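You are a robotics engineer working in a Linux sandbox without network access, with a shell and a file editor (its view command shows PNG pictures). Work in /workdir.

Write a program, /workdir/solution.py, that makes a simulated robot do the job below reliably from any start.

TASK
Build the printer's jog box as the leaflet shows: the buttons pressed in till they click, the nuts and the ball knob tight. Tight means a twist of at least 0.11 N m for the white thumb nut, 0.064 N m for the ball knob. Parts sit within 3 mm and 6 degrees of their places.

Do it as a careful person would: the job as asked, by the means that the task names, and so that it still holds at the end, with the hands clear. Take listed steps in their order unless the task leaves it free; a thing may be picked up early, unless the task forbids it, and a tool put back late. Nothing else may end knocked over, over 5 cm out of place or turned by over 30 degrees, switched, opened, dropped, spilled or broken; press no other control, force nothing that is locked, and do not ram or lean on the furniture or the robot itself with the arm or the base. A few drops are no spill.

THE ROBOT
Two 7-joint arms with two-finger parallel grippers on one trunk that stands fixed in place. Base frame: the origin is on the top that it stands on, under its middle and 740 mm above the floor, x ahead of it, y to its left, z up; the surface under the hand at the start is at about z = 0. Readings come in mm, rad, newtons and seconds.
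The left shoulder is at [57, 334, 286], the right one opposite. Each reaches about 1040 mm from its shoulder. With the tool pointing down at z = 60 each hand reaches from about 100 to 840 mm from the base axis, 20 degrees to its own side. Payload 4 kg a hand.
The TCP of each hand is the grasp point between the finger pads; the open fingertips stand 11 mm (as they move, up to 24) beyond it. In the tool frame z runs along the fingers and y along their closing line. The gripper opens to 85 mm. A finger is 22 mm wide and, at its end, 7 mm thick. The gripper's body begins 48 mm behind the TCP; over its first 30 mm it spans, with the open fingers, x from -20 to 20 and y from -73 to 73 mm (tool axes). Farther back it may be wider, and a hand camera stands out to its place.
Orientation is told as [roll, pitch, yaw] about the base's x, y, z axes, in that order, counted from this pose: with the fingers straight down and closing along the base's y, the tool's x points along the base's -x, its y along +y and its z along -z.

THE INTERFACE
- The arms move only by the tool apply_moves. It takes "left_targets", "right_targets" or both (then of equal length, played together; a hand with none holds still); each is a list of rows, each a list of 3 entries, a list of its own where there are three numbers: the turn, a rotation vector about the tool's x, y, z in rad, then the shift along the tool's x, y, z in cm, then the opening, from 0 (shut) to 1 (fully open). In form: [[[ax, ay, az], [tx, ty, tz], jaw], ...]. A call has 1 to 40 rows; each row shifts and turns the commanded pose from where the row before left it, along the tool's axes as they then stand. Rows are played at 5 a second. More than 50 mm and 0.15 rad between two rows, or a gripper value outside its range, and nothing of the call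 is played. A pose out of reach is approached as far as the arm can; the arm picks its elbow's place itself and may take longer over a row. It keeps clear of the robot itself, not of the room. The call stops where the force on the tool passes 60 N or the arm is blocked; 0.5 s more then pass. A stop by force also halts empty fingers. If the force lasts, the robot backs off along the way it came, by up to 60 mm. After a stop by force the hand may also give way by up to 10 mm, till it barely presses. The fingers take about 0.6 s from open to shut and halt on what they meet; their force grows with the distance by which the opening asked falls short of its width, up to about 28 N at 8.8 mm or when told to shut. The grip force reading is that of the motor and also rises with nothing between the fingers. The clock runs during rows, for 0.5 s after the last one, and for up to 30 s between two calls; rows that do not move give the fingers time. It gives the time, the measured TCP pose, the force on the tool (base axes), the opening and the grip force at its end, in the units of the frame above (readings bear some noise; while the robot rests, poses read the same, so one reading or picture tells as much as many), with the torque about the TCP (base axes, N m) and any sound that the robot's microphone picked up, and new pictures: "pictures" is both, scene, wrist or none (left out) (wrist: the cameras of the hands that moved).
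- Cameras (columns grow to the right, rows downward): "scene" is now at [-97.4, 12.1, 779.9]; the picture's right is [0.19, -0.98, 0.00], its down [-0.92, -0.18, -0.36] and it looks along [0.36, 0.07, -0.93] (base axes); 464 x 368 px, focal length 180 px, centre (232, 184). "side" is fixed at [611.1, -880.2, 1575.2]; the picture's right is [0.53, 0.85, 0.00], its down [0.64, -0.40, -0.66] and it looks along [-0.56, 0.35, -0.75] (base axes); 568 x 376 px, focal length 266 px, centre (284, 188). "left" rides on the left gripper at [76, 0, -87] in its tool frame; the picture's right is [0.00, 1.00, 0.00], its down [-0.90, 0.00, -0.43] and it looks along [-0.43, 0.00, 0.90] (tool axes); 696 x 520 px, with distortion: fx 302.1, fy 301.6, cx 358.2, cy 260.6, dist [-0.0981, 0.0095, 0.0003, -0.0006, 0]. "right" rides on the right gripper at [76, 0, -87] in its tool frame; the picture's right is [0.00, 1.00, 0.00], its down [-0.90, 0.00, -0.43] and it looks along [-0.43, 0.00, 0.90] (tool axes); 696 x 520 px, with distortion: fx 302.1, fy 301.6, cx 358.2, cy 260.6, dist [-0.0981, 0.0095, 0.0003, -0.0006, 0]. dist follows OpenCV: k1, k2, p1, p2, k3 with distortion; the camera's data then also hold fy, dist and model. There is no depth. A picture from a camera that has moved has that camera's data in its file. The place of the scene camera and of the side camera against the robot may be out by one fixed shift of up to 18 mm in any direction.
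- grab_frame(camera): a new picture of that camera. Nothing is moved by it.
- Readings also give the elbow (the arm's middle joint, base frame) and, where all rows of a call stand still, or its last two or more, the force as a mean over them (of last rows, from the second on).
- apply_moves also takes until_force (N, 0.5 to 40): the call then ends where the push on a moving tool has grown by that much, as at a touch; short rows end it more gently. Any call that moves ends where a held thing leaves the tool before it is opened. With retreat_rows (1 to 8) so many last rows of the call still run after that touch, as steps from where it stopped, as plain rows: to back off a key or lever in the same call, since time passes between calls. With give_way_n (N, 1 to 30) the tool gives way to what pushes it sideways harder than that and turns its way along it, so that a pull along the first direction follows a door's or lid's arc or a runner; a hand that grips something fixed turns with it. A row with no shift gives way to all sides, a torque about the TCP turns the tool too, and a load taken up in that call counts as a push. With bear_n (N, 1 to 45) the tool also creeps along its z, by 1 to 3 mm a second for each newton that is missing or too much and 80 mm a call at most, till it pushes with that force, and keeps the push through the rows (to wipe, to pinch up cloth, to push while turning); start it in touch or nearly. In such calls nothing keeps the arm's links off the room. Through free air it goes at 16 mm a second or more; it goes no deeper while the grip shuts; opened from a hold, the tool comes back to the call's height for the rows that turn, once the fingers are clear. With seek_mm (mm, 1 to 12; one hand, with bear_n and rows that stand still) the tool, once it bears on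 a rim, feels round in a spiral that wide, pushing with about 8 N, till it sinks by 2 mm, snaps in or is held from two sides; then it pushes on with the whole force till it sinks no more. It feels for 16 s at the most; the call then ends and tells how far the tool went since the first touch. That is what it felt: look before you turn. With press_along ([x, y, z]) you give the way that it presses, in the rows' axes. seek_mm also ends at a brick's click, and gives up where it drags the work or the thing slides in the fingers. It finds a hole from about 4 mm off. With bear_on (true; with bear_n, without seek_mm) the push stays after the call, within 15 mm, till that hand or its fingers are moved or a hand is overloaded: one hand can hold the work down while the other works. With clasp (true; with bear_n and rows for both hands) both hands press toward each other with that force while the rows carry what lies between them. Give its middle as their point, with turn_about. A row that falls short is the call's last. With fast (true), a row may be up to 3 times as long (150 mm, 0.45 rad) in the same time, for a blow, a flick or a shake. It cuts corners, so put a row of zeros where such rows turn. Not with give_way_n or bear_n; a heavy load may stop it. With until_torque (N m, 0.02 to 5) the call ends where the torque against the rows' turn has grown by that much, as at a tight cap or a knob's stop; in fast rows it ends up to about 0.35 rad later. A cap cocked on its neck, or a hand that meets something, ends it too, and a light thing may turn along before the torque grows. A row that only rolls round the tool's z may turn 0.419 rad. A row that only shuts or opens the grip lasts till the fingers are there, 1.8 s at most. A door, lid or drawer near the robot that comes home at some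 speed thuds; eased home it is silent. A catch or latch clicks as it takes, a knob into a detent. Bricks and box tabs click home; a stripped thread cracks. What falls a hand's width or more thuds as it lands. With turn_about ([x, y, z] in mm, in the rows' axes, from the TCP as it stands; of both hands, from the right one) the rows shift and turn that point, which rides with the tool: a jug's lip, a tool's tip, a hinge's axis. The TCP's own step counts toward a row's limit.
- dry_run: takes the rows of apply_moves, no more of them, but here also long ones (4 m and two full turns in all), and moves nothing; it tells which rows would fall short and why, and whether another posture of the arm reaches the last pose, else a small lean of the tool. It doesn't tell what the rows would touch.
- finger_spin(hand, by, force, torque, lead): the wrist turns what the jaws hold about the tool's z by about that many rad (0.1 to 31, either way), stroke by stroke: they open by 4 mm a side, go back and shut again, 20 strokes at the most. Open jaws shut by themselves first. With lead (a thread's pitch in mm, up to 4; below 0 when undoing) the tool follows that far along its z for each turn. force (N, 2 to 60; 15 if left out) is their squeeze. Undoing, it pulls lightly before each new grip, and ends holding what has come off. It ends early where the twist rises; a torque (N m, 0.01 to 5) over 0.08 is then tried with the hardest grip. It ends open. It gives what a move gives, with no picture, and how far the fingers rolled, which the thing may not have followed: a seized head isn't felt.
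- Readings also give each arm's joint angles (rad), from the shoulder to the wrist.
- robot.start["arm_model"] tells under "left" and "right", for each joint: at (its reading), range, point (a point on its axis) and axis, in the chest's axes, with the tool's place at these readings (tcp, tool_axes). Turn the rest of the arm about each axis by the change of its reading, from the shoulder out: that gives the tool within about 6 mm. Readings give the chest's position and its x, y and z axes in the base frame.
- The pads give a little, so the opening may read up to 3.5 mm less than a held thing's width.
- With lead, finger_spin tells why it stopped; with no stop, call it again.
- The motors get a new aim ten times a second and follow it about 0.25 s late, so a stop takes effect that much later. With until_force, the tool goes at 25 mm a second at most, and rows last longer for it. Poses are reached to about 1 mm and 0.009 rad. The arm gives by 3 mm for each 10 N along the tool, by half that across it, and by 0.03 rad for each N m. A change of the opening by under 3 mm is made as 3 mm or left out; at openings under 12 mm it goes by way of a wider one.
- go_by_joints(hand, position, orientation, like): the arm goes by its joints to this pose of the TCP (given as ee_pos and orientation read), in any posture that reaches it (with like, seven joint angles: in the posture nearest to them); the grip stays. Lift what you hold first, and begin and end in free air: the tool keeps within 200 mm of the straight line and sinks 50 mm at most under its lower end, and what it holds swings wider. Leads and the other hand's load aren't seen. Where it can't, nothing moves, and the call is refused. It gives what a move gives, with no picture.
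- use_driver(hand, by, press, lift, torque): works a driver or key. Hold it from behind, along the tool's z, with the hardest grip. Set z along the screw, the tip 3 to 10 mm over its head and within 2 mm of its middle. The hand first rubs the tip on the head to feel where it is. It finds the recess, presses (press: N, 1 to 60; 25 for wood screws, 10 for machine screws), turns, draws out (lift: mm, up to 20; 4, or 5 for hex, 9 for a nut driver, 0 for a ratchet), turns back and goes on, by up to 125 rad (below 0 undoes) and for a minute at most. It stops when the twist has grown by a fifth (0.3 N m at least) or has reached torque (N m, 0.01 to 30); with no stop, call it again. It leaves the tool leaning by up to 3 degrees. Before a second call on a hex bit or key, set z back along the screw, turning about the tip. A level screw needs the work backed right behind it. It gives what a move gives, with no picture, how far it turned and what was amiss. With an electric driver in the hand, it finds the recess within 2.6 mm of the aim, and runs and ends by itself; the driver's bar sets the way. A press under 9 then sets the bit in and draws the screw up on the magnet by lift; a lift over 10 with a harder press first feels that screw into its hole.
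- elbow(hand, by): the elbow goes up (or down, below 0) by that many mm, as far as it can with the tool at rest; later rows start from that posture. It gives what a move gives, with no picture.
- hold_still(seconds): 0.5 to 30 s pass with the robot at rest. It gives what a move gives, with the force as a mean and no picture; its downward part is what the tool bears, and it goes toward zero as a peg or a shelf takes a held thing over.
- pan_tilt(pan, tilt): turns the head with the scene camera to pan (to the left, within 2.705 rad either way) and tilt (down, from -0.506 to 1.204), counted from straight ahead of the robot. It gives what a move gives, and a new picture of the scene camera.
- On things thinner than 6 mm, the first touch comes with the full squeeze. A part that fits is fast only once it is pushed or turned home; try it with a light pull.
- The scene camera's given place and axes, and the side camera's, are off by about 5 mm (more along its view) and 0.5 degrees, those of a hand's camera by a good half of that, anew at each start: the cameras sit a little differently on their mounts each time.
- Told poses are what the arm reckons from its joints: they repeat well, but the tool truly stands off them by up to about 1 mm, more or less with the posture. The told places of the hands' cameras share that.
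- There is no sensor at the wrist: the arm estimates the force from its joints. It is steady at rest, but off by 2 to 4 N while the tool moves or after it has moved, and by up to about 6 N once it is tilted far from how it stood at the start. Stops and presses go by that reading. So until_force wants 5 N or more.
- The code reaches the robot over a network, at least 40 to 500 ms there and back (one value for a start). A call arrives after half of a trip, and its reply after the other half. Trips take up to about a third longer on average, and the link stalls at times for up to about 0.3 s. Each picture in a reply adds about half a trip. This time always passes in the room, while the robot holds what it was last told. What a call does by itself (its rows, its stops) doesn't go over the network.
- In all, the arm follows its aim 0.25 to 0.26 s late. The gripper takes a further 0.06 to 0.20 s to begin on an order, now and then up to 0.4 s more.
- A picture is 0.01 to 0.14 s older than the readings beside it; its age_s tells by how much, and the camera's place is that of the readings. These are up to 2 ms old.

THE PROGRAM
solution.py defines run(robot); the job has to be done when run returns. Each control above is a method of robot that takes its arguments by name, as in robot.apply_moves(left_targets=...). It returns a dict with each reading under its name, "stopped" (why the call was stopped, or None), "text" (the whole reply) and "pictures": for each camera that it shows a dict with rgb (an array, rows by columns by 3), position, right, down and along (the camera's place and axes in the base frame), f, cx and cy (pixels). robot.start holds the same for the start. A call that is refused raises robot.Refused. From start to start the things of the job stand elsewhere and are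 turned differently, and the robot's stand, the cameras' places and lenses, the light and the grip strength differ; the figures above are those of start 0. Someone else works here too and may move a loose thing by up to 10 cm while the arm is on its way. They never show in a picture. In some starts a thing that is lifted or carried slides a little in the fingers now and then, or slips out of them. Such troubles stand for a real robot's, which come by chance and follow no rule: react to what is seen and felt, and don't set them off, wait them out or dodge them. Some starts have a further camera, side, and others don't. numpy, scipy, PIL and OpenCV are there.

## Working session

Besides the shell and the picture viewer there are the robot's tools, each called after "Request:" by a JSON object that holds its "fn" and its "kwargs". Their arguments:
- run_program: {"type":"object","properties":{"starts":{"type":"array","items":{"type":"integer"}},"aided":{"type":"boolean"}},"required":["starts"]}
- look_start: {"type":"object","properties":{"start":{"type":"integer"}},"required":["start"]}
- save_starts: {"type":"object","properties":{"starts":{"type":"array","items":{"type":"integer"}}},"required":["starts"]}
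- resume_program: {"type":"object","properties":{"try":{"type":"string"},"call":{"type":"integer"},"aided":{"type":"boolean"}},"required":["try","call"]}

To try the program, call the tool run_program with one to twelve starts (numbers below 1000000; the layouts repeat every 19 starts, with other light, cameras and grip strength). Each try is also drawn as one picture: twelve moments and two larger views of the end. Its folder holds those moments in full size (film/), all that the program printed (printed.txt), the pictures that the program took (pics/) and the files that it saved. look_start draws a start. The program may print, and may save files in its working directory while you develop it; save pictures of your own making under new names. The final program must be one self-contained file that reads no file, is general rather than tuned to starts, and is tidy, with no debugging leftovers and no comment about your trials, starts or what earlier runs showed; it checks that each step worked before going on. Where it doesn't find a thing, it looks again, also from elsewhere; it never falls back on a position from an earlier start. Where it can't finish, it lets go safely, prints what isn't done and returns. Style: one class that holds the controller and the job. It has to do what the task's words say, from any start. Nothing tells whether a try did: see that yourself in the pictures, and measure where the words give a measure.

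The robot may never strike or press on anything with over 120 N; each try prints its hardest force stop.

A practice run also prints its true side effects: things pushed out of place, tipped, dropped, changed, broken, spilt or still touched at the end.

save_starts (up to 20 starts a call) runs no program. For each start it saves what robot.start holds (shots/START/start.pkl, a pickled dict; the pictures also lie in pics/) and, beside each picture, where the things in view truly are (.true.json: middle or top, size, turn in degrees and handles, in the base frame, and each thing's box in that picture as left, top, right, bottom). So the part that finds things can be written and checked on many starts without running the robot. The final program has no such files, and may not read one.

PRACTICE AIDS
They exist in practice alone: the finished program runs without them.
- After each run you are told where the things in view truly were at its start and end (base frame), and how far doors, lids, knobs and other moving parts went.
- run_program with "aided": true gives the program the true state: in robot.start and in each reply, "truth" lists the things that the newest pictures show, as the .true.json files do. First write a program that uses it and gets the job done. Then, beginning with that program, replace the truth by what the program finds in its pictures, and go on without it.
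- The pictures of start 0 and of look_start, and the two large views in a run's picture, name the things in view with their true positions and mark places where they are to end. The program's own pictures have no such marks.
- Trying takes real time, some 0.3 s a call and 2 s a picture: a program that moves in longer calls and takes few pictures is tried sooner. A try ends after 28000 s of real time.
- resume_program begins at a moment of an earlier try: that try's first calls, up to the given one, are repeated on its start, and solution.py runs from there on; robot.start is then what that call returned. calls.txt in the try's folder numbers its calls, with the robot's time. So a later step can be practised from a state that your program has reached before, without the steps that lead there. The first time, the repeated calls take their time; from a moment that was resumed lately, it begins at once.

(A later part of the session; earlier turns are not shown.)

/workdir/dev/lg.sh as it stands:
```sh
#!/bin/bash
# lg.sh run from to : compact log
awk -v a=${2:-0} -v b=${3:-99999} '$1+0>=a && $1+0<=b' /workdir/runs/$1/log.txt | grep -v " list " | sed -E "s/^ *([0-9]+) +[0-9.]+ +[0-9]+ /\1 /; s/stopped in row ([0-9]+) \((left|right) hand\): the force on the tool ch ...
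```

```bash
cd /workdir; W=200 dev/lg.sh 023_start59 284 312; echo; W=200 dev/lg.sh 023_start66 254 280; cat dev/hook.py | head -150
```

```text
288 l examined True nut [474.1,-81.7,15.2] tilt 0 yaw 121.4 | TRUE d[1.1,0.3,0.2] tilt 0 yaw 5.0 z[8.0,22.0] like 0.30
291 l grasp lean 0 rel 0 w 23.4 open 37.4
292 l grasped nut [475.4,-82.3,15.2] tilt 0 yaw 121.4 | TRUE d[82.4,-0.3,0.2] tilt 0 yaw 13.0 z[8.0,22.0] w 37.2
292 l SETBACK RuntimeError: the part is no longer there
293 l salvage?
308 l examined True nut [393.6,-82.3,14.9] tilt 0 yaw 94.7 | TRUE d[0.6,-0.3,-0.1] tilt 0 yaw 13.0 z[8.0,22.0] like 0.31
311 l grasp lean 0 rel 0 w 23.4 open 37.4

259 l examined True nut [432.9,-51.4,16.3] tilt 0 yaw 109.3 | TRUE d[-0.1,-0.4,1.3] tilt 0 yaw -85.0 z[8.0,22.0] like 0.24
262 l grasp lean 0 rel 0 w 23.4 open 37.4
263 l grasped nut [432.9,-51.5,16.3] tilt 0 yaw 109.4 | TRUE d[-25.1,62.5,1.3] tilt 0 yaw -90.0 z[8.0,22.0] w 37.6
263 l SETBACK RuntimeError: the part is no longer there
264 l salvage?
279 l examined True nut [458.0,-114.2,15.8] tilt 0 yaw 153.4 | TRUE d[0.0,-0.2,0.8] tilt 0 yaw -90.0 z[8.0,22.0] like 0.28


# ================================================================ DEV HOOKS
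import pickle, time, traceback, base64, zlib, os
NAMES={'ball knob':'ball','battery block':'battery','black push button':'black button','dust collar':'collar','green push button':'green button','jog box case':'case','joystick unit':'joystick','radio module':'radio','stop button':'stop button','white push button':'white button','white thumb nut':'nut','yellow push button':'yellow button','button panel':'panel','jog box leaflet':'leaflet','jog box parts board':'board'}
LOG=open('log.txt','w')
def r1(a,n=1): return np.round(np.asarray(a,float),n).tolist()
def slim(t):
    return t and {k:v for k,v in vars(t).items() if k not in('body','views')}
PDROP={(431.0, 160.9): 0.15, (366.4, 82.5): 0.45, (516.8, 413.8): 0.65, (501.3, 209.7): 0.85, (503.4, 409.0): 1.0, (406.5, 213.7): 1.5}
class Dev(JogBoxBuilder):
    def __init__(s,robot):
        s.n=OPTS.get('n0',0); s.truth={}; s.depth=0; s.t0=time.time(); s.last_truth=[]
        super().__init__(robot)
    def say(s,*a):
        print('%4d %6.1f %4.0f %s '%(s.n,s.readings['t'],time.time()-s.t0,s.hand[0])+' '*s.depth+' '.join(str(x) for x in a),file=LOG,flush=True)
    def state(s):
        return dict(hand=s.hand,opening=dict(s.opening),mounts=dict(s.mounts),gains=dict(s.gains),blanks=list(s.blanks),n=s.n,
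            board=slim(s.board),leaflet=slim(s.leaflet),case=slim(s.case),loose=[slim(t) for t in s.loose],fitted=[slim(t) for t in s.fitted],
            held=next((i for i,t in enumerate(s.loose) if t is s.held),None),readings={k:v for k,v in s.readings.items() if k not in('pictures','arm_model')})
    def restore(s,d):
        mk=lambda t:t and Record(body=s.shapes[t['kind']],**t)
        for k in('hand','opening','mounts','gains','blanks','n'): setattr(s,k,d[k])
        for k in('board','leaflet','case'): setattr(s,k,mk(d[k]))
        s.loose=[mk(t) for t in d['loose']]; s.fitted=[mk(t) for t in d['fitted']]; s.held=None if d['held'] is None else s.loose[d['held']]
        s.readings=d['readings']
    def call(s,control,**k):
        s.n+=1
        if s.readings['t']>OPTS.get('cap',2700): raise TimeoutError('cap')
        r=super().call(control,**k)
        if r.get('truth'): s.last_truth=r['truth']
        if control=='dry_run' and 'short' in r['text']: s.say('DRY',r['text'][:200].replace('\n',' | '))
        if control=='go_by_joints': s.say('UNTWIST',s.readings[s.hand+'_joint angles'],r[s.hand+'_joint angles'])
        if control=='finger_spin': s.say('spin',{a:b for a,b in r.items() if not a.startswith(('left','right','chest','head','text','pictures','truth'))},'M',r[s.hand+'_moment'],r[s.hand+'_ee_pos'],r[s.hand+'_orientation'])
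        if control=='apply_moves':
            o={a:b for a,b in k.items() if 'targets' not in a}
            ex=[l for l in r['text'].split('\n') if l.startswith(('heard','the '))]
            if o or r['stopped'] or ex or OPTS.get('verbose'): s.say('mv',len(k[s.hand+'_targets']),o,r[s.hand+'_ee_pos'],r[s.hand+'_orientation'],'F',r[s.hand+'_ft_force'],'w',r[s.hand+'_grip_width'],(r['stopped'] or '')[:75],*ex)
        return r
    def look(s):
        v=super().look(); v.n=s.n
        pickle.dump(dict(n=s.n,hand=v.hand,tool=v.tool,width=v.width,truth=s.last_truth,state=s.state()),open('v%04d.pkl'%s.n,'wb'))
        return v
    def true(s,t,pose=None):
        pose=t.pose if pose is None else pose
        c=carry(pose,(t.body.corners.min(0)+t.body.corners.max(0))/2); me='%s %s tilt %.0f yaw %.1f low %.1f'%(t.kind,r1(c),np.degrees(tilt(pose)),np.degrees(heading(pose[:3,0])),carry(pose,t.body.corners)[:,2].min())
        T=[x for x in s.last_truth if NAMES.get(x['name'])==t.kind]
        if not T: return me
        x=min(T,key=lambda x:norm(c[:2]-x['centre'][:2]))
        return me+' | TRUE d%s tilt %s yaw %s z%s'%(r1(c-x['centre']),x.get('tilt'),x['yaw']+90,x['foot_top_z'])
    def settle(s,goal,points=np.zeros((1,3))):
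        n=s.n; super().settle(goal,points); s.say('settle',s.n-n,r1(carry(s.tool(),points)-carry(goal,points),2))
    def take_stock(s):
        super().take_stock()
        for h in SIDES: s.say('mount',h,r1(s.mounts[h][:3],2),r1(s.mounts[h][3:]*1e3))
    def list_parts(s,views):
        super().list_parts(views)
        for t in s.things(): s.say(' list',s.true(t))
    def examine(s,part):
        ok=super().examine(part); s.say('examined',ok,s.true(part),'like %.2f'%likeness(part.body,part.pose,part.views) if hasattr(part,'views') else ''); return ok
    def grasp(s,part,faces,grip):
        s.say('grasp lean %.0f'%np.degrees(lean(part.pose@grip)),'rel %.0f'%np.degrees(lean(grip)),'w',faces.width,'open',s.opening[s.hand],'q',s.readings[s.hand+'_joint angles'],'pred %.2f'%posture(s.hand,s.tool())[0])
        try: super().grasp(part,faces,grip)
        finally: s.say('grasped',s.true(part),'w',s.width())
    def sight_part(s,view,*a):
        g=invert(s.held.grip); super().sight_part(view,*a)
        s.say('held',s.true(s.held,s.held_pose()),'slid',r1((invert(s.held.grip)-g)[:3,3],2),r1(turn_between(g,invert(s.held.grip))*1e3,0),'like %.2f'%likeness(s.held.body,s.held_pose(),[changed(view,blockers=[])]))
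    def sight_case(s,view,slack):
        c0=s.case.pose; c=super().sight_case(view,slack); b,seat=s.landmark()
        if c is None: s.say('case LOST',s.true(s.case))
        else: s.say('case',r1(c[:3,3],2),'moved',r1((c-c0)[:2,3],2),s.true(s.case).split('yaw',1)[1],'sup %.2f'%edge_support(b,c@seat,[view]))
        return c
    def sight_shaft(s,view,case):
        r=super().sight_shaft(view,case); s.say('shaft',r1(r,2)); return r
    def enter(s,part,seat,case):
        s.pecks=0; s.aim=(part,seat)
        try: ok=super().enter(part,seat,case)
        finally: s.aim=None
        s.say('ENTER',part.kind,ok,'pecks',s.pecks); return ok
    def lower(s,*a,**k):
        r=super().lower(*a,**k)
        if getattr(s,'aim',None):
            s.pecks+=1; d=invert(s.case.pose@s.aim[1])@s.held_pose(); e=s.tool()[:3,:3].T@(s.held_pose()-s.case.pose@s.aim[1])[:3,3]
            s.say('peck',s.pecks,'tool xy',r1(e[:2],2),'yaw',r1(heading(d[:3,0])*1e3,0),'over entry',r1(d[2,3]+s.aim[1][2,3]-KINDS[s.aim[0].kind].entry))
        return r
    def press(s,part,force):
        r=super().press(part,force); s.say('press',part.kind,r1(r[0]),r[1]); return r
    def screw(s,part):
        s.spun=part; 
        try: super().screw(part)
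        finally: s.spun=None
        s.yaws(part,'after')
    def yaws(s,part,note):
        T=[t for t in s.last_truth if NAMES.get(t['name'])==part.kind and norm(np.array(t['centre'][:2])-part.pose[:2,3])<15]; P=[t for t in s.last_truth if NAMES.get(t['name'])=='panel']
        s.say('YAW',part.kind,note,T and T[0]['yaw'],P and P[0]['yaw'],'q7',s.readings[s.hand+'_joint angles'][6],'tool',s.readings[s.hand+'_orientation'][2])
    def set_opening(s,o):
        if o==0 and getattr(s,'spun',None): s.look(); s.yaws(s.spun,'before')
        super().set_opening(o)
    def do_step(s,kind,x,y):
        pickle.dump(s.state(),open('step%02d.pkl'%len(s.fitted),'wb'))
        s.say('==== STEP',len(s.fitted),kind)
        super().do_step(kind,x,y)
    def let_go(s):
        t=traceback.format_exc().strip(); s.say('SETBACK',t.split('\n')[-1] if 'RuntimeError:' in t else t); super().let_go()
    def probe(s,part,way):
        how=KINDS[part.kind]; s.opening[s.hand]=how.width+10; G=plain_grips(how); tools=part.pose@G
        i=s.travel_to_best(nudge(tools,45*Z),crowding(tools,hand_probes(how.width+10),relief(s.things(but=part))))
        case=s.sight_case(s.look(),3); T0=[(t['name'][:9],t['yaw']) for t in s.last_truth if NAMES.get(t['name']) in(part.kind,'panel')]
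        s.settle(case@part.seat@G[i]); s.set_opening(0); z=[0,0,0]; out=[]; y0=s.tool()
        for k in range(12 if way>0 else 20):
            s.readings=s.call('apply_moves',**{s.hand+'_targets':[[[0,0,way*(0.02 if k<15 else 0.06)*(k>0)],z,0],[z,z,0],[z,z,0]]})
            out.append('%d:%d'%(-1e3*turn_between(y0,s.tool())[2],1e3*s.readings[s.hand+'_moment'][2]))
        s.set_opening(how.width+10); s.back_off(45); s.look()
        s.say('PROBE',part.kind,way,*out,T0,[(t['name'][:9],t['yaw']) for t in s.last_truth if NAMES.get(t['name']) in(part.kind,'panel')])
    def drag(s,part):
        s.say('DRAG',s.true(part)); super().drag(part)
    def salvage(s,*a):
        s.say('salvage?'); super().salvage(*a)
    def drop_test(s,step,rng,box):
        """fetch a part and let it fall over the case"""
        for _ in range(3):
            try:
                part=s.fetch(*step); how=KINDS[part.kind]
                spot=s.case.pose[:3,3]+[*box,SHAFT_TOP+12+rng.uniform(-25,0)*(len(s.fitted)<3)]
                poses=frame(spot,turn(rng.normal(size=3)*[.15,.15,0])@turn(np.outer(rng.uniform(0,7)+YAWS,Z)))
                s.travel_to_best(poses@part.grip); part.pose=dropped(part.body,s.held_pose(),s.grounds()[0]); s.held=None
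                s.set_opening(s.width()+20); s.say('DROPPED',part.kind,'at',r1(box)); s.mishaps=[]; return
            except SETBACKS: s.let_go()
    def approach(s,part,x,y):
        if part.kind=='panel' and getattr(s,'pdrop',None):
            f,s.pdrop=s.pdrop,None; a=s.held_pose(); b=nudge(s.case.pose,90*s.case.pose[:3,0])
            p=a.copy(); p[:2,3]=(a+min(f,1)*(b-a))[:2,3]-[max(f-1,0)*150,0]; p[2,3]=104
            s.travel(p@part.grip); part.pose=dropped(part.body,s.held_pose(),s.grounds()[0]); s.held=None
            s.set_opening(s.width()+12); s.say('DROPPED panel',f); raise RuntimeError('test drop')
        return super().approach(part,x,y)
    def search(s,kind):
        s.say('SEARCH',kind,s.searches); super().search(kind)
    def stand_up(s,part):
        s.say('stand_up',part.kind); super().stand_up(part)

def torque_test(s,part,steps):
    how=KINDS[part.kind]; z=[0,0,0]
    def yaw(note):
        s.look(); T=[t for t in s.last_truth if NAMES.get(t['name'])==part.kind]; P=[t for t in s.last_truth if NAMES.get(t['name'])=='panel']
        t=min(T,key=lambda t:norm(np.array(t['centre'][:2])-part.pose[:2,3])) if T else None
        s.say('YAW',part.kind,note,t and t['yaw'],P and P[0]['yaw'],t and t['centre'])
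    def step(a):
        s.readings=s.call('apply_moves',**{s.hand+'_targets':[[[0,0,a],z,0],[z,z,0],[z,z,0]]})
        return round(1e3*-turn_between(y0,s.tool())[2]),round(1e3*s.readings[s.hand+'_moment'][2])
    def grab():
```

```bash
cd /workdir
cat src/a_geometry.py src/b_parts.py
```

```text
"""Builds the printer's jog box with two arms and their hand cameras.

Lengths are in mm and angles in rad. A pose is a 4 x 4 matrix in the base frame.
"""
import contextlib
import itertools
from types import SimpleNamespace as Record

import cv2
import numpy as np
from scipy.spatial.transform import Rotation, Slerp

X, Y, Z = np.eye(3)
GOLDEN = (np.sqrt(5) - 1) / 2
YAWS = np.arange(12) * np.pi / 6


# ---------------------------------------------------------------- poses

def frame(position=(0, 0, 0), axes=np.eye(3)):
    """A pose, or a stack of them."""
    pose = np.zeros(np.broadcast_shapes(np.shape(position)[:-1], np.shape(axes)[:-2]) + (4, 4))
    pose[..., :3, :3], pose[..., :3, 3], pose[..., 3, 3] = axes, position, 1
    return pose


def turn(vector):
    return Rotation.from_rotvec(vector).as_matrix()


def offset(numbers):
    """The pose for a shift and a rotation vector."""
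    return frame(numbers[:3], turn(numbers[3:6]))


def turn_between(before, after):
    """Rotation vector, in base axes, from one set of axes to another."""
    return Rotation.from_matrix(after[:3, :3] @ before[:3, :3].T).as_rotvec()


def carry(pose, points):
    """Points given in the frame of a pose, or of each in a stack of poses, as they stand outside it."""
    shift = pose[:3, 3] if pose.ndim == 2 else pose[:, None, :3, 3]
    return np.asarray(points, float) @ np.swapaxes(pose[..., :3, :3], -1, -2) + shift


def nudge(pose, shift=(0, 0, 0), spin=(0, 0, 0), pivot=(0, 0, 0)):
    """The pose shifted, and turned about a point of its own, in base axes."""
    axes = turn(spin) @ pose[..., :3, :3]
    return frame(pose[..., :3, 3] + shift + (pose[..., :3, :3] - axes) @ pivot, axes)


def invert(pose):
    return np.linalg.inv(pose)


def tilt(pose):
    return np.arccos(np.clip(pose[..., 2, 2], -1, 1))


def norm(vectors):
    return np.linalg.norm(vectors, axis=-1)


def unit(vectors):
    return vectors / np.maximum(norm(vectors), 1e-9)[..., None]


def wrap(angle, period=2 * np.pi):
    return (angle + period / 2) % period - period / 2


def heading(vector):
    return np.arctan2(vector[1], vector[0])


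def angle_between(a, b):
    return np.arccos(np.clip(unit(a) @ unit(b), -1, 1))


def swing(a, b):
    """Shortest rotation vector that takes direction a to direction b."""
    axis = np.cross(a, b)
    return unit(axis if norm(axis) > 1e-9 else np.cross(a, [0.6, 0.8, 0.1])) * angle_between(a, b)


# ---------------------------------------------------------------- shapes

def loft(rings, paint, at=(0, 0, 0), drawn=True):
    """A convex solid through stacked, anticlockwise rings of points."""
    rings = np.asarray(rings, float) + at
    ahead = np.roll(rings, -1, axis=1)
    sides = unit(np.cross(ahead[1:] - rings[:-1], rings[1:] - ahead[:-1]))
    cap = np.broadcast_to(Z, rings[:1].shape)
    faces = np.concatenate([-cap, sides, cap])
    edges = [np.concatenate([a.reshape(-1, 3), b.reshape(-1, 3)]) for a, b in (
        (rings, rings[:-1]), (ahead, rings[1:]),
        (faces[:-1], sides), (faces[1:], np.roll(sides, 1, axis=1)))]
    normals = np.concatenate([[-Z, Z], sides.reshape(-1, 3)])
    anchors = np.concatenate([[rings[0, 0], rings[-1, 0]], rings[:-1].reshape(-1, 3)])
    middles = np.broadcast_to(rings.mean(1, keepdims=True), rings.shape)
    skin, skin_ahead = (np.concatenate([middles[:1], r, middles[-1:]]) for r in (rings, ahead))
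    quads = np.stack([skin[:-1], skin_ahead[:-1], skin[1:], skin_ahead[1:], faces], 2).reshape(-1, 5, 3)
    return Record(edges=np.stack(edges, 1)[:len(edges[0]) * drawn], paint=paint,
                  planes=np.c_[normals, -(normals * anchors).sum(1)], corners=rings.reshape(-1, 3),
                  triangles=np.concatenate([quads[:, [0, 1, 2, 4]], quads[:, [3, 1, 2, 4]]]))


def circle(radius, z, count=32):
    angles = np.arange(count) * 2 * np.pi / count
    return np.c_[radius * np.cos(angles), radius * np.sin(angles), np.full(count, z)]


def oblong(half_x, half_y, z, radius=0.0):
    if not radius:
        return np.array([[half_x, half_y, z], [-half_x, half_y, z], [-half_x, -half_y, z], [half_x, -half_y, z]])
    angles = (np.arange(4)[:, None] + np.linspace(0, 1, 4)) * np.pi / 2
    arcs = radius * np.stack([np.cos(angles), np.sin(angles), 0 * angles], -1)
    return (oblong(half_x - radius, half_y - radius, z)[:, None] + arcs).reshape(-1, 3)


def lathe(profile, paint, at=(0, 0, 0), count=32):
    return loft([circle(radius, z, count) for radius, z in profile], paint, at)


def block(half_x, half_y, low, high, paint, at=(0, 0, 0), drawn=True):
    return loft([oblong(half_x, half_y, low), oblong(half_x, half_y, high)], paint, at, drawn)


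def pillow(half_x, half_y, low, high, radius, paint, at=(0, 0, 0)):
    """A block with all its edges rounded."""
    steps = [(radius * (1 - np.sin(a)), radius * (1 - np.cos(a))) for a in np.linspace(0.2, np.pi / 2, 4)]
    levels = [(d, low + h) for d, h in steps] + [(d, high - h) for d, h in steps[::-1]]
    return loft([oblong(half_x - d, half_y - d, z, radius - d) for d, z in levels], paint, at)


def mark(ring, at=(0, 0, 0), facing=Z):
    """A closed line on a flat face."""
    ring = ring + at
    normal = np.broadcast_to(facing, ring.shape)
    return np.stack([ring, np.roll(ring, -1, axis=0), normal, normal], 1)


def directions(count):
    """Unit vectors spread evenly over the sphere."""
    z, around = np.linspace(1, -1, count), np.arange(count) * GOLDEN * 2 * np.pi
    return np.c_[np.sqrt(1 - z * z) * np.cos(around), np.sqrt(1 - z * z) * np.sin(around), z]


SIGHTS = directions(80)


def scatter(solids, count):
    """Spots spread evenly over the solids, with their normals and paints, and the area of each."""
    triangles = np.concatenate([solid.triangles for solid in solids])
    paints = np.concatenate([[solid.paint] * len(solid.triangles) for solid in solids])
    corner, one, other, normal = triangles.transpose(1, 0, 2)
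    area = norm(np.cross(one - corner, other - corner)) / 2
    share = (np.arange(count) + 0.5) * area.sum() / count
    which = np.searchsorted(np.cumsum(area), share)
    out = np.sqrt((np.cumsum(area)[which] - share) / area[which])[:, None]
    across = (np.arange(count) * GOLDEN % 1)[:, None]
    spots = corner[which] * (1 - out) + out * (one[which] * across + other[which] * (1 - across))
    return spots, normal[which], paints[which], area.sum() / count


def surface(solids, count):
    """Spots on the outside of the solids, with the area that each shows from every direction."""
    spots, normals, paints, area = scatter(solids, count)
    shown = []
    for way in SIGHTS:
        enter, leave = ray_depths(solids, spots + 0.2 * normals, np.broadcast_to(way, spots.shape))
        shown.append(~((enter < leave) & (leave > 0)).any(0))
    used = (np.array(shown) & (SIGHTS @ normals.T > 0)).any(0)
    return Record(spots=spots[used], normals=normals[used], paints=paints[used],
                  shown=np.array(shown)[:, used] * area)


def shape(solids, marks=(), spots=600):
    """Edges are stored as rows of: start, end, and the normals of the two faces that meet there."""
    edges = np.concatenate([solid.edges for solid in solids] + list(marks))
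    bend = (edges[:, 2] * edges[:, 3]).sum(1)
    painted = np.arange(len(edges)) >= len(edges) - sum(map(len, marks))
    corners = np.concatenate([solid.corners for solid in solids])
    skin = surface(solids, spots)
    middle = skin.spots.mean(0)
    return Record(solids=solids, edges=edges, sharp=(bend < 0.75) | painted, corners=corners,
                  middle=middle, radius=norm(corners - middle).max(), skin=skin)


def ray_depths(solids, starts, ways, inset=0.0):
    """For each solid and ray, where the ray enters and leaves it; it misses if it leaves first."""
    enter, leave = [], []
    for solid in solids:
        height = starts @ solid.planes[:, :3].T + solid.planes[:, 3] + inset
        slope = ways @ solid.planes[:, :3].T
        cross = -height / np.where(abs(slope) < 1e-9, 1e-9, slope)
        enter.append(np.where(slope < -1e-9, cross, -np.inf).max(1))
        leave.append(np.where(slope >= -1e-9, cross, np.inf).min(1))
    return np.array(enter), np.array(leave)


# ---------------------------------------------------------------- the kit
# Each thing's origin is the middle of its underside. The case and the panel are long along y.

BOARD_TOP, REST_TOP = 8.0, 20.0
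CASE_FLOOR, RIB_TOP, CASE_RIM, PANEL_TOP, STUD_TOP, SHAFT_TOP = 4.0, 12.0, 46.0, 51.0, 57.0, 82.0
BAYS = {'radio': (-64, 24, 13), 'battery': (-8, 23, 17), 'joystick': (60, 21, 21)}
STUDS = [(51, -96), (-51, 96)]
HOLES = [('white button', -34, 0), ('green button', -34, -41), ('yellow button', -34, -82),
         ('black button', 14, -41), ('black button', 14, -82), ('stop button', 14, 2)]


def case_solids():
    solids = [block(64, 109, 0, CASE_FLOOR - 0.1, 'white', drawn=False)]
    for side in (-1, 1):
        solids += [pillow(1.51, 104, 0, CASE_RIM, 1.5, 'white', (side * 63.5, 0, 0)),
                   pillow(59, 1.51, 0, CASE_RIM, 1.5, 'white', (0, side * 108.5, 0))]
        for y, half_x, half_y in BAYS.values():
            solids.append(block(half_x + 3.7, 1.5, CASE_FLOOR, RIB_TOP, 'white', (0, y + side * (half_y + 2.2), 0)))
            solids += [block(1.5, (half_y - 8.3) / 2, CASE_FLOOR, RIB_TOP, 'white',
                             (side * (half_x + 2.2), y + end * (half_y + 9.7) / 2, 0)) for end in (-1, 1)]
    solids += [lathe([(8, CASE_FLOOR), (8, CASE_RIM)], 'white', (x, y, 0), 20) for x, y in STUDS]
    return solids + stud_solids()


def stud_solids():
    return [lathe([(3, CASE_RIM), (3, STUD_TOP - 1), (2, STUD_TOP)], 'metal', (x, y, 0), 12) for x, y in STUDS]


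def panel_shape():
    holes = [(x, y, 12.3) for _, x, y in HOLES] + [(x, y, 3.3) for x, y in STUDS] + [(0, BAYS['joystick'][0], 10)]
    return shape([block(65, 110, 0, 5, 'blue'), pillow(7.3, 29, 2, 24.6, 2, 'blue', (55.6, 0, 0))],
                 [mark(circle(radius, 5), (x, y, 0)) for x, y, radius in holes])


def joystick_shape():
    tabs = [block(2 + 5 * abs(y), 2 + 5 * abs(x), 27, 28.3, 'cyan', (18.5 * x, 18.5 * y, 0))
            for x, y in ((1, 0), (-1, 0), (0, 1), (0, -1))]
    return shape([pillow(21, 21, 0, 28, 1.5, 'black'), lathe([(16, 28), (16, 34)], 'black'),
                  lathe([(4.5, 34), (4.5, 72)], 'metal', count=16),
                  lathe([(3, 72), (3, 78)], 'metal', count=16)] + tabs)


def battery_shape():
    return shape([pillow(22.9, 8.3, 0, 17, 5, 'teal', (0, side * 8.5, 0)) for side in (-1, 1)]
                 + [block(8, 17, -0.05, 17.05, 'white', drawn=False)])


def radio_shape():
    return shape([block(23.8, 12.8, 0, 9, 'black'), block(23.83, 12.83, 8, 9.05, 'red', drawn=False),
                  block(10, 8, 9, 13, 'metal')]
                 + [lathe([(2.9, 9), (2.9, 14.5)], 'blue', (side * 17, 0, 0), 12) for side in (-1, 1)])


def nut_shape():
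    return shape([lathe([(7, 0), (10.5, 2.6)], 'white'), lathe([(11.6, 2.6), (11.6, 13.6)], 'white'),
                  loft([circle(6, 13), circle(6, 14.2)], 'brass', drawn=False)],
                 [mark(circle(6, 14.2)), mark(circle(3.3, 13.6)), mark(circle(3.3, 0), facing=-Z)])


def ball_shape():
    return shape([lathe([(16.8 * np.cos(a), 14.5 + 16.8 * np.sin(a)) for a in np.linspace(-1.04, 1.45, 16)], 'orange')])


def collar_shape():
    return shape([lathe([(16, 0), (16, 8), (8, 12)], 'black')], [mark(circle(5, 12))])


def button_shape(paint):
    return shape([lathe([(11.6, 0), (11.6, 18.5)], paint), lathe([(14, 18.5), (14, 23.3)], paint),
                  lathe([(10, 23.3), (10, 27), (5, 28.5)], paint)])


def stop_shape():
    return shape([lathe([(11.6, 0), (11.6, 29)], 'black'), lathe([(14, 18.5), (14, 23.3)], 'yellow'),
                  lathe([(15.4, 29), (15.4, 37.5), (8, 40.5)], 'red')])


def board_shape():
    """The parts board, with the two rests for the panel and its peg."""
    rests = [block(47, 4, BOARD_TOP, REST_TOP, 'white', (67, y, 0), drawn=False) for y in (175, 325)]
    peg = loft([circle(4, BOARD_TOP, 8), circle(4, REST_TOP, 8)], 'white', (43, -320, 0), drawn=False)
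    return shape([block(145, 370, 0, BOARD_TOP, 'board'), peg] + rests, spots=1500)


def leaflet_shape():
    """The easel: a sheet that leans back from its foot, which is the origin."""
    rings = [oblong(half, 210, z) + (185 - half) * X for half, z in ((92.5, 0), (0.5, 265))]
    return shape([loft(rings, 'print')], spots=1500)


def clutter_shape():
    """The bench's far corners, as seen from the board: other things are kept there."""
    return shape([block(half_x, half_y, 0, height, 'print', (410 - half_x, side * (880 - half_y), 0), drawn=False)
                  for half_x, half_y, height in ((118, 145, 140), (62, 210, 95)) for side in (-1, 1)], spots=50)


def kit_shapes():
    shapes = {'board': board_shape(), 'leaflet': leaflet_shape(), 'clutter': clutter_shape(),
              'case': shape(case_solids(), spots=1200), 'panel': panel_shape(), 'joystick': joystick_shape(),
              'battery': battery_shape(), 'radio': radio_shape(), 'nut': nut_shape(), 'ball': ball_shape(),
              'collar': collar_shape(), 'stop button': stop_shape()}
    shapes.update({paint + ' button': button_shape(paint) for paint in ('white', 'green', 'yellow', 'black')})
    return shapes


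# ---------------------------------------------------------------- the hand

OPEN, PALM = 85.0, 48.0
EYE = np.array([76.0, 0, -87])


def fingertip(width):
    """How far the fingertips stand beyond the TCP at an opening."""
    return np.interp(width, [12, 25, 40, 55, 70, 85], [24.3, 24, 22.4, 20, 15.9, 10.8])


def finger_solids(width):
    tip, gap = fingertip(width), width / 2
    sections = [(19.5, 6, 64 + width / 16, -80), (19.5, gap + 1, gap + 32, tip - 58), (15, gap + 1, gap + 30, tip - 46),
                (11, gap, gap + 14, tip - 36), (11, gap, gap + 7, tip)]
    solids = [block(37, 43, -140, -64, 'black')]
    for side in (-1, 1):
        rings = [oblong(half, (outer - inner) / 2, z) + side * (outer + inner) / 2 * Y
                 for half, inner, outer, z in sections]
        solids += [loft(pair, 'black') for pair in zip(rings, rings[1:])]
    return solids


def hand_probes(*widths):
    """Points all over the hand at these openings, in the tool frame, with a margin round its bulk."""
    bulk = [block(64, 50, -176, -66, 'black', (41, 0, 0)), block(20, 46, -116, -74, 'black', (-40, 0, 0)),
            lathe([(52, -360), (52, -140)], 'white', count=12)]
    fingers = [finger_solids(width) for width in widths]
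    return np.concatenate([scatter(bulk, 700)[0]] + [scatter(solids, 700)[0] for solids in fingers]
                          + [solid.corners for solid in sum(fingers, bulk)])
```

```bash
cd /workdir; cat src/e_planning.py; cat dev/k8.py
```

```text
# ---------------------------------------------------------------- reach and room

SIDES = {'left': 1, 'right': -1}
DOWN = np.diag([-1.0, 1.0, -1.0])
UPPER_ARM, FOREARM, WRIST = 421.0, 314.0, 310.0
CELL, MAP_CORNER, MAP_SIZE = 2.0, np.array([-300, -900]), np.array([650, 900])
USUAL_JOINTS = [0.2, 0.1, -0.1, 1.9, 0.0, 1.1, -0.2]
COLUMNS = [(60, 330, 50), (60, -330, 50), (0, 0, 42), (-50, 0, 30)]


def shoulder(hand):
    return np.array([60.0, 330 * SIDES[hand], 286])


def downward(yaw, pitch=0.0):
    """Tool axes with the fingers down; a positive pitch raises the camera."""
    return turn(np.multiply.outer(yaw, Z)) @ turn(np.multiply.outer(pitch, Y)) @ DOWN


def open_air(hand):
    """A pose high over the table, in which an arm is free to go anywhere."""
    return frame((380, 250 * SIDES[hand], 260), downward(np.pi))


def lean(tools):
    return np.pi - tilt(tools)


def posture(hand, tools):
    """With the elbow up and a little out: the angle of the last joint, and a cost that soars near the arm's limits."""
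    x, y, z = np.moveaxis(tools[..., :3, :3], -1, 0)
    span = tools[..., :3, 3] - WRIST * z - shoulder(hand)
    length, way = norm(span)[..., None], unit(span)
    along = np.minimum((length ** 2 + UPPER_ARM ** 2 - FOREARM ** 2) / (2 * length), UPPER_ARM)
    forearm = unit(span - way * along - unit(Z - way * way[..., 2:]) * np.sqrt(UPPER_ARM ** 2 - along ** 2))
    hinge, level = np.cross(forearm, z), unit(np.cross(Z, way))
    hinge = hinge * np.sign((hinge * level).sum(-1, keepdims=True)) + 0.3 * level
    roll = wrap(SIDES[hand] * np.arctan2(-(hinge * x).sum(-1), -(hinge * y).sum(-1)) - 0.4)
    bend = np.arccos(np.clip((forearm * z).sum(-1), -1, 1))
    excess = np.array([(285 - length[..., 0]) / 15, (length[..., 0] - 650) / 25, (230 - norm(span[..., :2])) / 20,
                       -span[..., 0] / 40, (bend - 1.7) / 0.12, (abs(roll) - 2.2) / 0.35])
    strain = (np.maximum(excess, 0) ** 2).sum(0)
    return roll, np.where(strain < 6, strain, np.inf)


def cells(points):
    index = np.clip(np.round((points[..., :2] - MAP_CORNER) / CELL).astype(int), 0, MAP_SIZE - 1)
    return index[..., 0], index[..., 1]


def relief(things):
    """Map of the greatest height of the things at each place."""
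    heights = np.zeros(MAP_SIZE, np.float32)
    for thing in things:
        rows, columns = (np.arange(index.min(), index.max() + 1)
                         for index in cells(carry(thing.pose, thing.body.corners)))
        grid = np.stack(np.meshgrid(rows, columns, [0], indexing='ij'), -1).reshape(-1, 3)
        starts = carry(invert(thing.pose), grid * CELL + [*MAP_CORNER, 0])
        enter, leave = ray_depths(thing.body.solids, starts, thing.pose[2:3, :3])
        np.maximum.at(heights, (grid[:, 0], grid[:, 1]), np.where(enter < leave, leave, 0).max(0))
    return heights


def widened(heights, margin, columns=COLUMNS):
    """The map with everything grown sideways, and with the robot's own columns in it."""
    size = 2 * int(margin / CELL) + 1
    heights = cv2.dilate(heights, np.ones((size, size), np.uint8))
    for x, y, radius in columns:
        row, column = cells(np.array([x, y]))
        cv2.circle(heights, (int(column), int(row)), int((radius + margin) / CELL), 800, -1)
    return heights


def clearance(free):
    """Map of how far it is to the nearest place that is not free."""
    return CELL * cv2.distanceTransform(free.astype(np.uint8), cv2.DIST_L2, 3)


def gaps(tools, probes, *maps):
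    """For each map and tool pose, how high the lowest probe stands over it."""
    found = []
    for first in range(0, len(tools), 200):
        points = carry(tools[first:first + 200], probes)
        index = cells(points)
        found.append([(points[..., 2] - heights[index]).min(1) for heights in maps])
    return np.concatenate(found, axis=1)


def crowding(tools, probes, heights):
    """A cost that grows as the hand comes near things."""
    short = gaps(tools, probes, *(widened(heights, margin) for margin in (2, 6, 14))) < 0.5
    return np.where(short[0], np.inf, 2.0 * short[1] + 0.5 * short[2])


def drawn_out(pose):
    """The pose moved from beside the arms' feet toward the open middle of the table."""
    way = ([380, 0, 0] - pose[:3, 3]) * [1, 1, 0]
    return nudge(pose, unit(way) * np.clip(300 - pose[0, 3], 0, norm(way)))


def sweep(hand, stops, roll):
    """Poses by way of these stops that keep the wrist off the shoulder and the last joint in range."""
    start, goal = stops[:2]
    share = np.linspace(0, 1, 60)[:, None]
    leans = [swing(-Z, pose[:3, 2]) for pose in (start, goal)]
    yaws = [heading(turn(-leaning) @ -pose[:3, 0]) for leaning, pose in zip(leans, (start, goal))]
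    leanings = turn(leans[0] + share * (leans[1] - leans[0]))
    places = start[:3, 3] + share * (goal - start)[:3, 3]
    out = (places + WRIST * leanings[..., 2] - shoulder(hand)) * [1, 1, 0]
    least = np.linspace(*np.minimum(norm(out[[0, -1]]), 300), len(share))
    places += unit(out) * np.maximum(least - norm(out), 0)[:, None]

    def path(laps):
        spins = yaws[0] + share[:, 0] * (wrap(yaws[1] - yaws[0]) + 2 * np.pi * laps)
        return frame(places, leanings @ downward(spins))

    def last_roll(tools):
        return np.unwrap(np.r_[roll, posture(hand, tools)[0]])[-1]

    best = min(map(path, (0, -1, 1)), key=lambda tools: abs(last_roll(tools)))
    return np.r_[best, sweep(hand, stops[1:], last_roll(best))] if len(stops) > 2 else best


def resemblance(tools, other):
    """For each tool pose: 1 where it is the other one, falling to 0 at some distance."""
    return np.maximum(1 - norm((tools - other) * [1, 1, 1, 1 / 300]).max(1) / 0.5, 0)


def candidates(tools, costs, most, groups=0):
    """Indices of tool poses, cheapest first; those of a group that are much like an earlier one are put off."""
    groups = np.broadcast_to(groups, len(tools))
    for _ in range(most):
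        if not np.isfinite(costs).any():
            return
        index = costs.argmin()
        yield index
        costs = costs + 3 * resemblance(tools, tools[index]) * (groups == groups[index])
        costs[index] = np.inf


def paced(path, stride, eased=True):
    """A pose for each row along a path, with a gentle start and end."""
    path = np.asarray(path)
    axes = Rotation.from_matrix(path[:, :3, :3])
    effort = np.maximum(norm(np.diff(path[:, :3, 3], axis=0)) / stride, (axes[1:] * axes[:-1].inv()).magnitude() / 0.14)
    clock = np.r_[0, np.cumsum(effort + 1e-6)]
    beats = np.ones(int(np.ceil(clock[-1])))
    if eased and clock[-1] > 0.3:
        beats = np.r_[0.4, beats[1:], 0.45, 0.15]
    times = np.minimum(np.cumsum(beats) / beats.sum(), 1) * clock[-1]
    places = np.stack([np.interp(times, clock, column) for column in path[:, :3, 3].T], -1)
    return list(frame(places, Slerp(clock, axes)(times).as_matrix()))


# ---------------------------------------------------------------- holding and fitting the parts

def pinch(width, middle, patch, axes=np.eye(3), spins=(0, np.pi)):
    """Two faces of a part, width apart, that the pads can meet round this middle, and their half sizes.

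    In the pinch's own frame the fingers close along y, or along y turned about z by one of the spins.
    """
    return Record(width=width, pose=frame(middle, axes), patch=np.array(patch), spins=spins)


def endwise(width, height, patch):
    return pinch(width, height * Z, patch, turn(np.pi / 2 * Z))


def flatwise(width, patch):
    return pinch(width, width / 2 * Z, patch, turn(np.pi / 2 * X))


def handling(paint, radius, width, tips, band, entry, home, top, others=(), length=0, spins=24, at=(0, 0), force=8,
             torque=None, extra=0, lying=np.pi / 2):
    """How a kind of part is found, held and fitted.

    It shows as a patch of this paint and radius. The pads meet it, width apart, over this band of
    height and this length to either side, the fingertips standing tips over its underside; the
    other pinches only serve to move it about. In the case's frame it can catch at the height entry
    and ends at the height home; top is its own height where it is pressed with this force. A
    threaded part is screwed on up to this torque and then turned by an extra angle.
    """
    spins = np.arange(spins) * 2 * np.pi / spins + (np.pi / 2 if at[0] else 0)
    paints = [(paint, 1)] + [('black', 0.7)] * (paint == 'red')
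    pinches = [pinch(width, (*at, np.mean(band)), (length, np.ptp(band) / 2), spins=spins), *others]
    return Record(**locals())


KINDS = {
    'joystick': handling('black', 24, 42, 17, (0, 28), RIB_TOP, CASE_FLOOR, 78, length=15, spins=4),
    'radio': handling('red', 16, 26, 4.5, (0, 9), RIB_TOP, CASE_FLOOR, 13,
                      [endwise(47.6, 4.5, (9, 4.5)), flatwise(13.5, (8, 6))], length=16, spins=2),
    'battery': handling('teal', 20, 34, 5.5, (5, 12), RIB_TOP, CASE_FLOOR, 17,
                        [endwise(45.8, 8.5, (10, 3.5)), flatwise(17, (14, 10))], length=14, spins=2),
    'panel': handling('blue', 80, 14.6, 8, (5, 25), STUD_TOP, CASE_RIM, 24.6, length=20, spins=2, at=(55.6, 0)),
    'nut': handling('white', 12, 23.4, 3, (3, 13.6), STUD_TOP, PANEL_TOP, 14, [flatwise(14, (4, 4))],
                    torque=0.155, extra=0.2),
    'stop button': handling('red', 15, 30.8, 16, (29, 37.5), PANEL_TOP, 32.7, 40.5, [flatwise(40.5, (4, 4))],
                            force=30, lying=1.45),
    'collar': handling('black', 14, 32, 2, (0, 8), 76, PANEL_TOP, 12, [flatwise(12, (5, 5))]),
    'ball': handling('orange', 16, 33.6, 6, (12, 17), SHAFT_TOP, 76, 31.2, torque=0.09, extra=0.1, lying=None),
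    **{paint + ' button': handling(paint, 14, 28, 11.5, (18.5, 23.3), PANEL_TOP, 32.7, 28.6, [flatwise(28.5, (4, 4))],
                                   force=30, lying=1.46) for paint in ('white', 'green', 'yellow', 'black')}}
STEPS = ([(kind, 0, y) for kind, (y, _, _) in BAYS.items()] + [('panel', 0, 0)] + [('nut', x, y) for x, y in STUDS]
         + HOLES + [(kind, 0, BAYS['joystick'][0]) for kind in ('collar', 'ball')])


def plain_grips(how):
    """Tool poses in a part's own frame, straight from above."""
    return frame((*how.at, how.tips + fingertip(how.width)), downward(how.spins))


def squared(faces, grip):
    """The grip once the part has turned to lie flat on the pads."""
    local = invert(faces.pose) @ grip
    return faces.pose @ frame(axes=turn(swing(local[:3, 1], local[:3, 1] * [1, 1, 0]))) @ local


def leaning_grips(faces):
    """Tool poses in a part's own frame that pinch these faces, from all sides, and a cost for each.

    It is least where the pads meet the part squarely and well inside their rim.
    """
    flat = faces.patch[0] > 5
    spin, pitch, skew, aside, depth = np.array(list(itertools.product(
        faces.spins, np.radians(np.arange(-180, 180, 10)), (0, -0.25, 0.25)[:1 + 2 * flat],
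        (0, -6, 6, -12, 12)[:3 + 2 * flat], np.arange(-4, 15, 2)))).T
    tip = fingertip(faces.width)
    grips = frame(axes=downward(0, pitch)) @ frame(np.c_[aside, 0 * aside, depth - tip])
    spots = np.array(list(itertools.product(np.linspace(-1, 1, 7), [0], np.linspace(-1, 1, 5))))
    x, _, z = np.moveaxis(carry(invert(grips), spots * np.insert(faces.patch, 1, 0)), -1, 0)
    hold = np.minimum(11 - abs(x), tip - z).max(1)
    grips = faces.pose @ frame(axes=turn(np.outer(spin, Z)) @ turn(np.outer(skew, X))) @ grips
    return grips[hold > 3], (0.5 * np.maximum(8 - hold, 0) + 24 * abs(skew) + 0.05 * abs(aside))[hold > 3]


def turning_grips(faces, pose, axes):
    """Grips by which a part can be taken as it lies and set down with these axes, and a cost for each."""
    grips, costs = leaning_grips(faces)
    starts, ends = pose @ grips, frame(axes=axes) @ grips
    usable = np.all([(lean(tools) < np.where(tools[:, 2, 0] > 0, 1.1, 0.8)) & (abs(tools[:, 2, 1]) < 0.5)
                     for tools in (starts, ends)], 0)
    return grips[usable], (costs + 2 * lean(ends) ** 2 + 6 * abs(starts[:, 2, 1]))[usable]


def touches(spots):
    """Tool poses in which the lowest edge of the shut fingers rests on one of these spots."""
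    leans = [(0, 0), (0.5, 0), (-0.5, 0), (1, 0), (1, np.pi / 2), (1, -np.pi / 2)]
    axes = np.concatenate([downward(YAWS, pitch) @ turn(spin * Z) for pitch, spin in leans])
    tools = frame(axes=axes) @ frame(np.sign(axes[:, 2].round(3)) * [10, 6, fingertip(0)])
    return (frame(spots[:, None]) @ tools).reshape(-1, 4, 4)


def sightings(place, distance):
    """Tool poses whose camera has a place in the part of its picture that the fingers leave free."""
    yaw, pitch, ray, scale = np.array(list(itertools.product(
        np.arange(16) * np.pi / 8, (0, -0.4, 0.4), range(5), (1, 1.35)))).T
    rays = unit(np.array([[-0.2, 0.62, 1], [-0.2, -0.62, 1], [-0.5, 0, 1], [0.1, 0.3, 1], [0.1, -0.3, 1]]))
    offsets = EYE + rays[ray.astype(int)] * (distance * scale)[:, None]
    return frame(place, downward(yaw, pitch)) @ frame(-offsets)
"""fake-arm fetch from a recorded state: k8.py run n kind"""
import sys
A=sys.argv[1:]; sys.argv=sys.argv[:1]
from k5 import *
def fake(run,n):
    J=Fake(0,np.random.default_rng(0)); R=job(rec(run,n)['state'])
    for k in('board','leaflet','case','loose','fitted'): setattr(J,k,getattr(R,k))
    mv=J.move
    def move(goal,stride=20,**o):
        if o.get('until_force')==25: J.log.append('DRAG tip%s lean%d by%s'%(carry(J.tool(),[fingertip(0)*Z])[0].round(),np.degrees(lean(J.tool())),(goal-J.tool())[:2,3].round()))
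        mv(goal,stride,**o)
    J.move=move
    return J
if __name__=='__main__':
    J=fake(A[0],int(A[1])); t0=time.time()
    for p in J.loose:
        if p.kind==A[2]: print(carry(p.pose,p.body.middle).round(),np.degrees(tilt(p.pose)))
    try: J.fetch(*[s for s in STEPS if s[0]==A[2]][0])
    except RuntimeError as e: print('FAIL',e)
    print(J.log,'refused',J.refused,'%.0fs'%(time.time()-t0))
```

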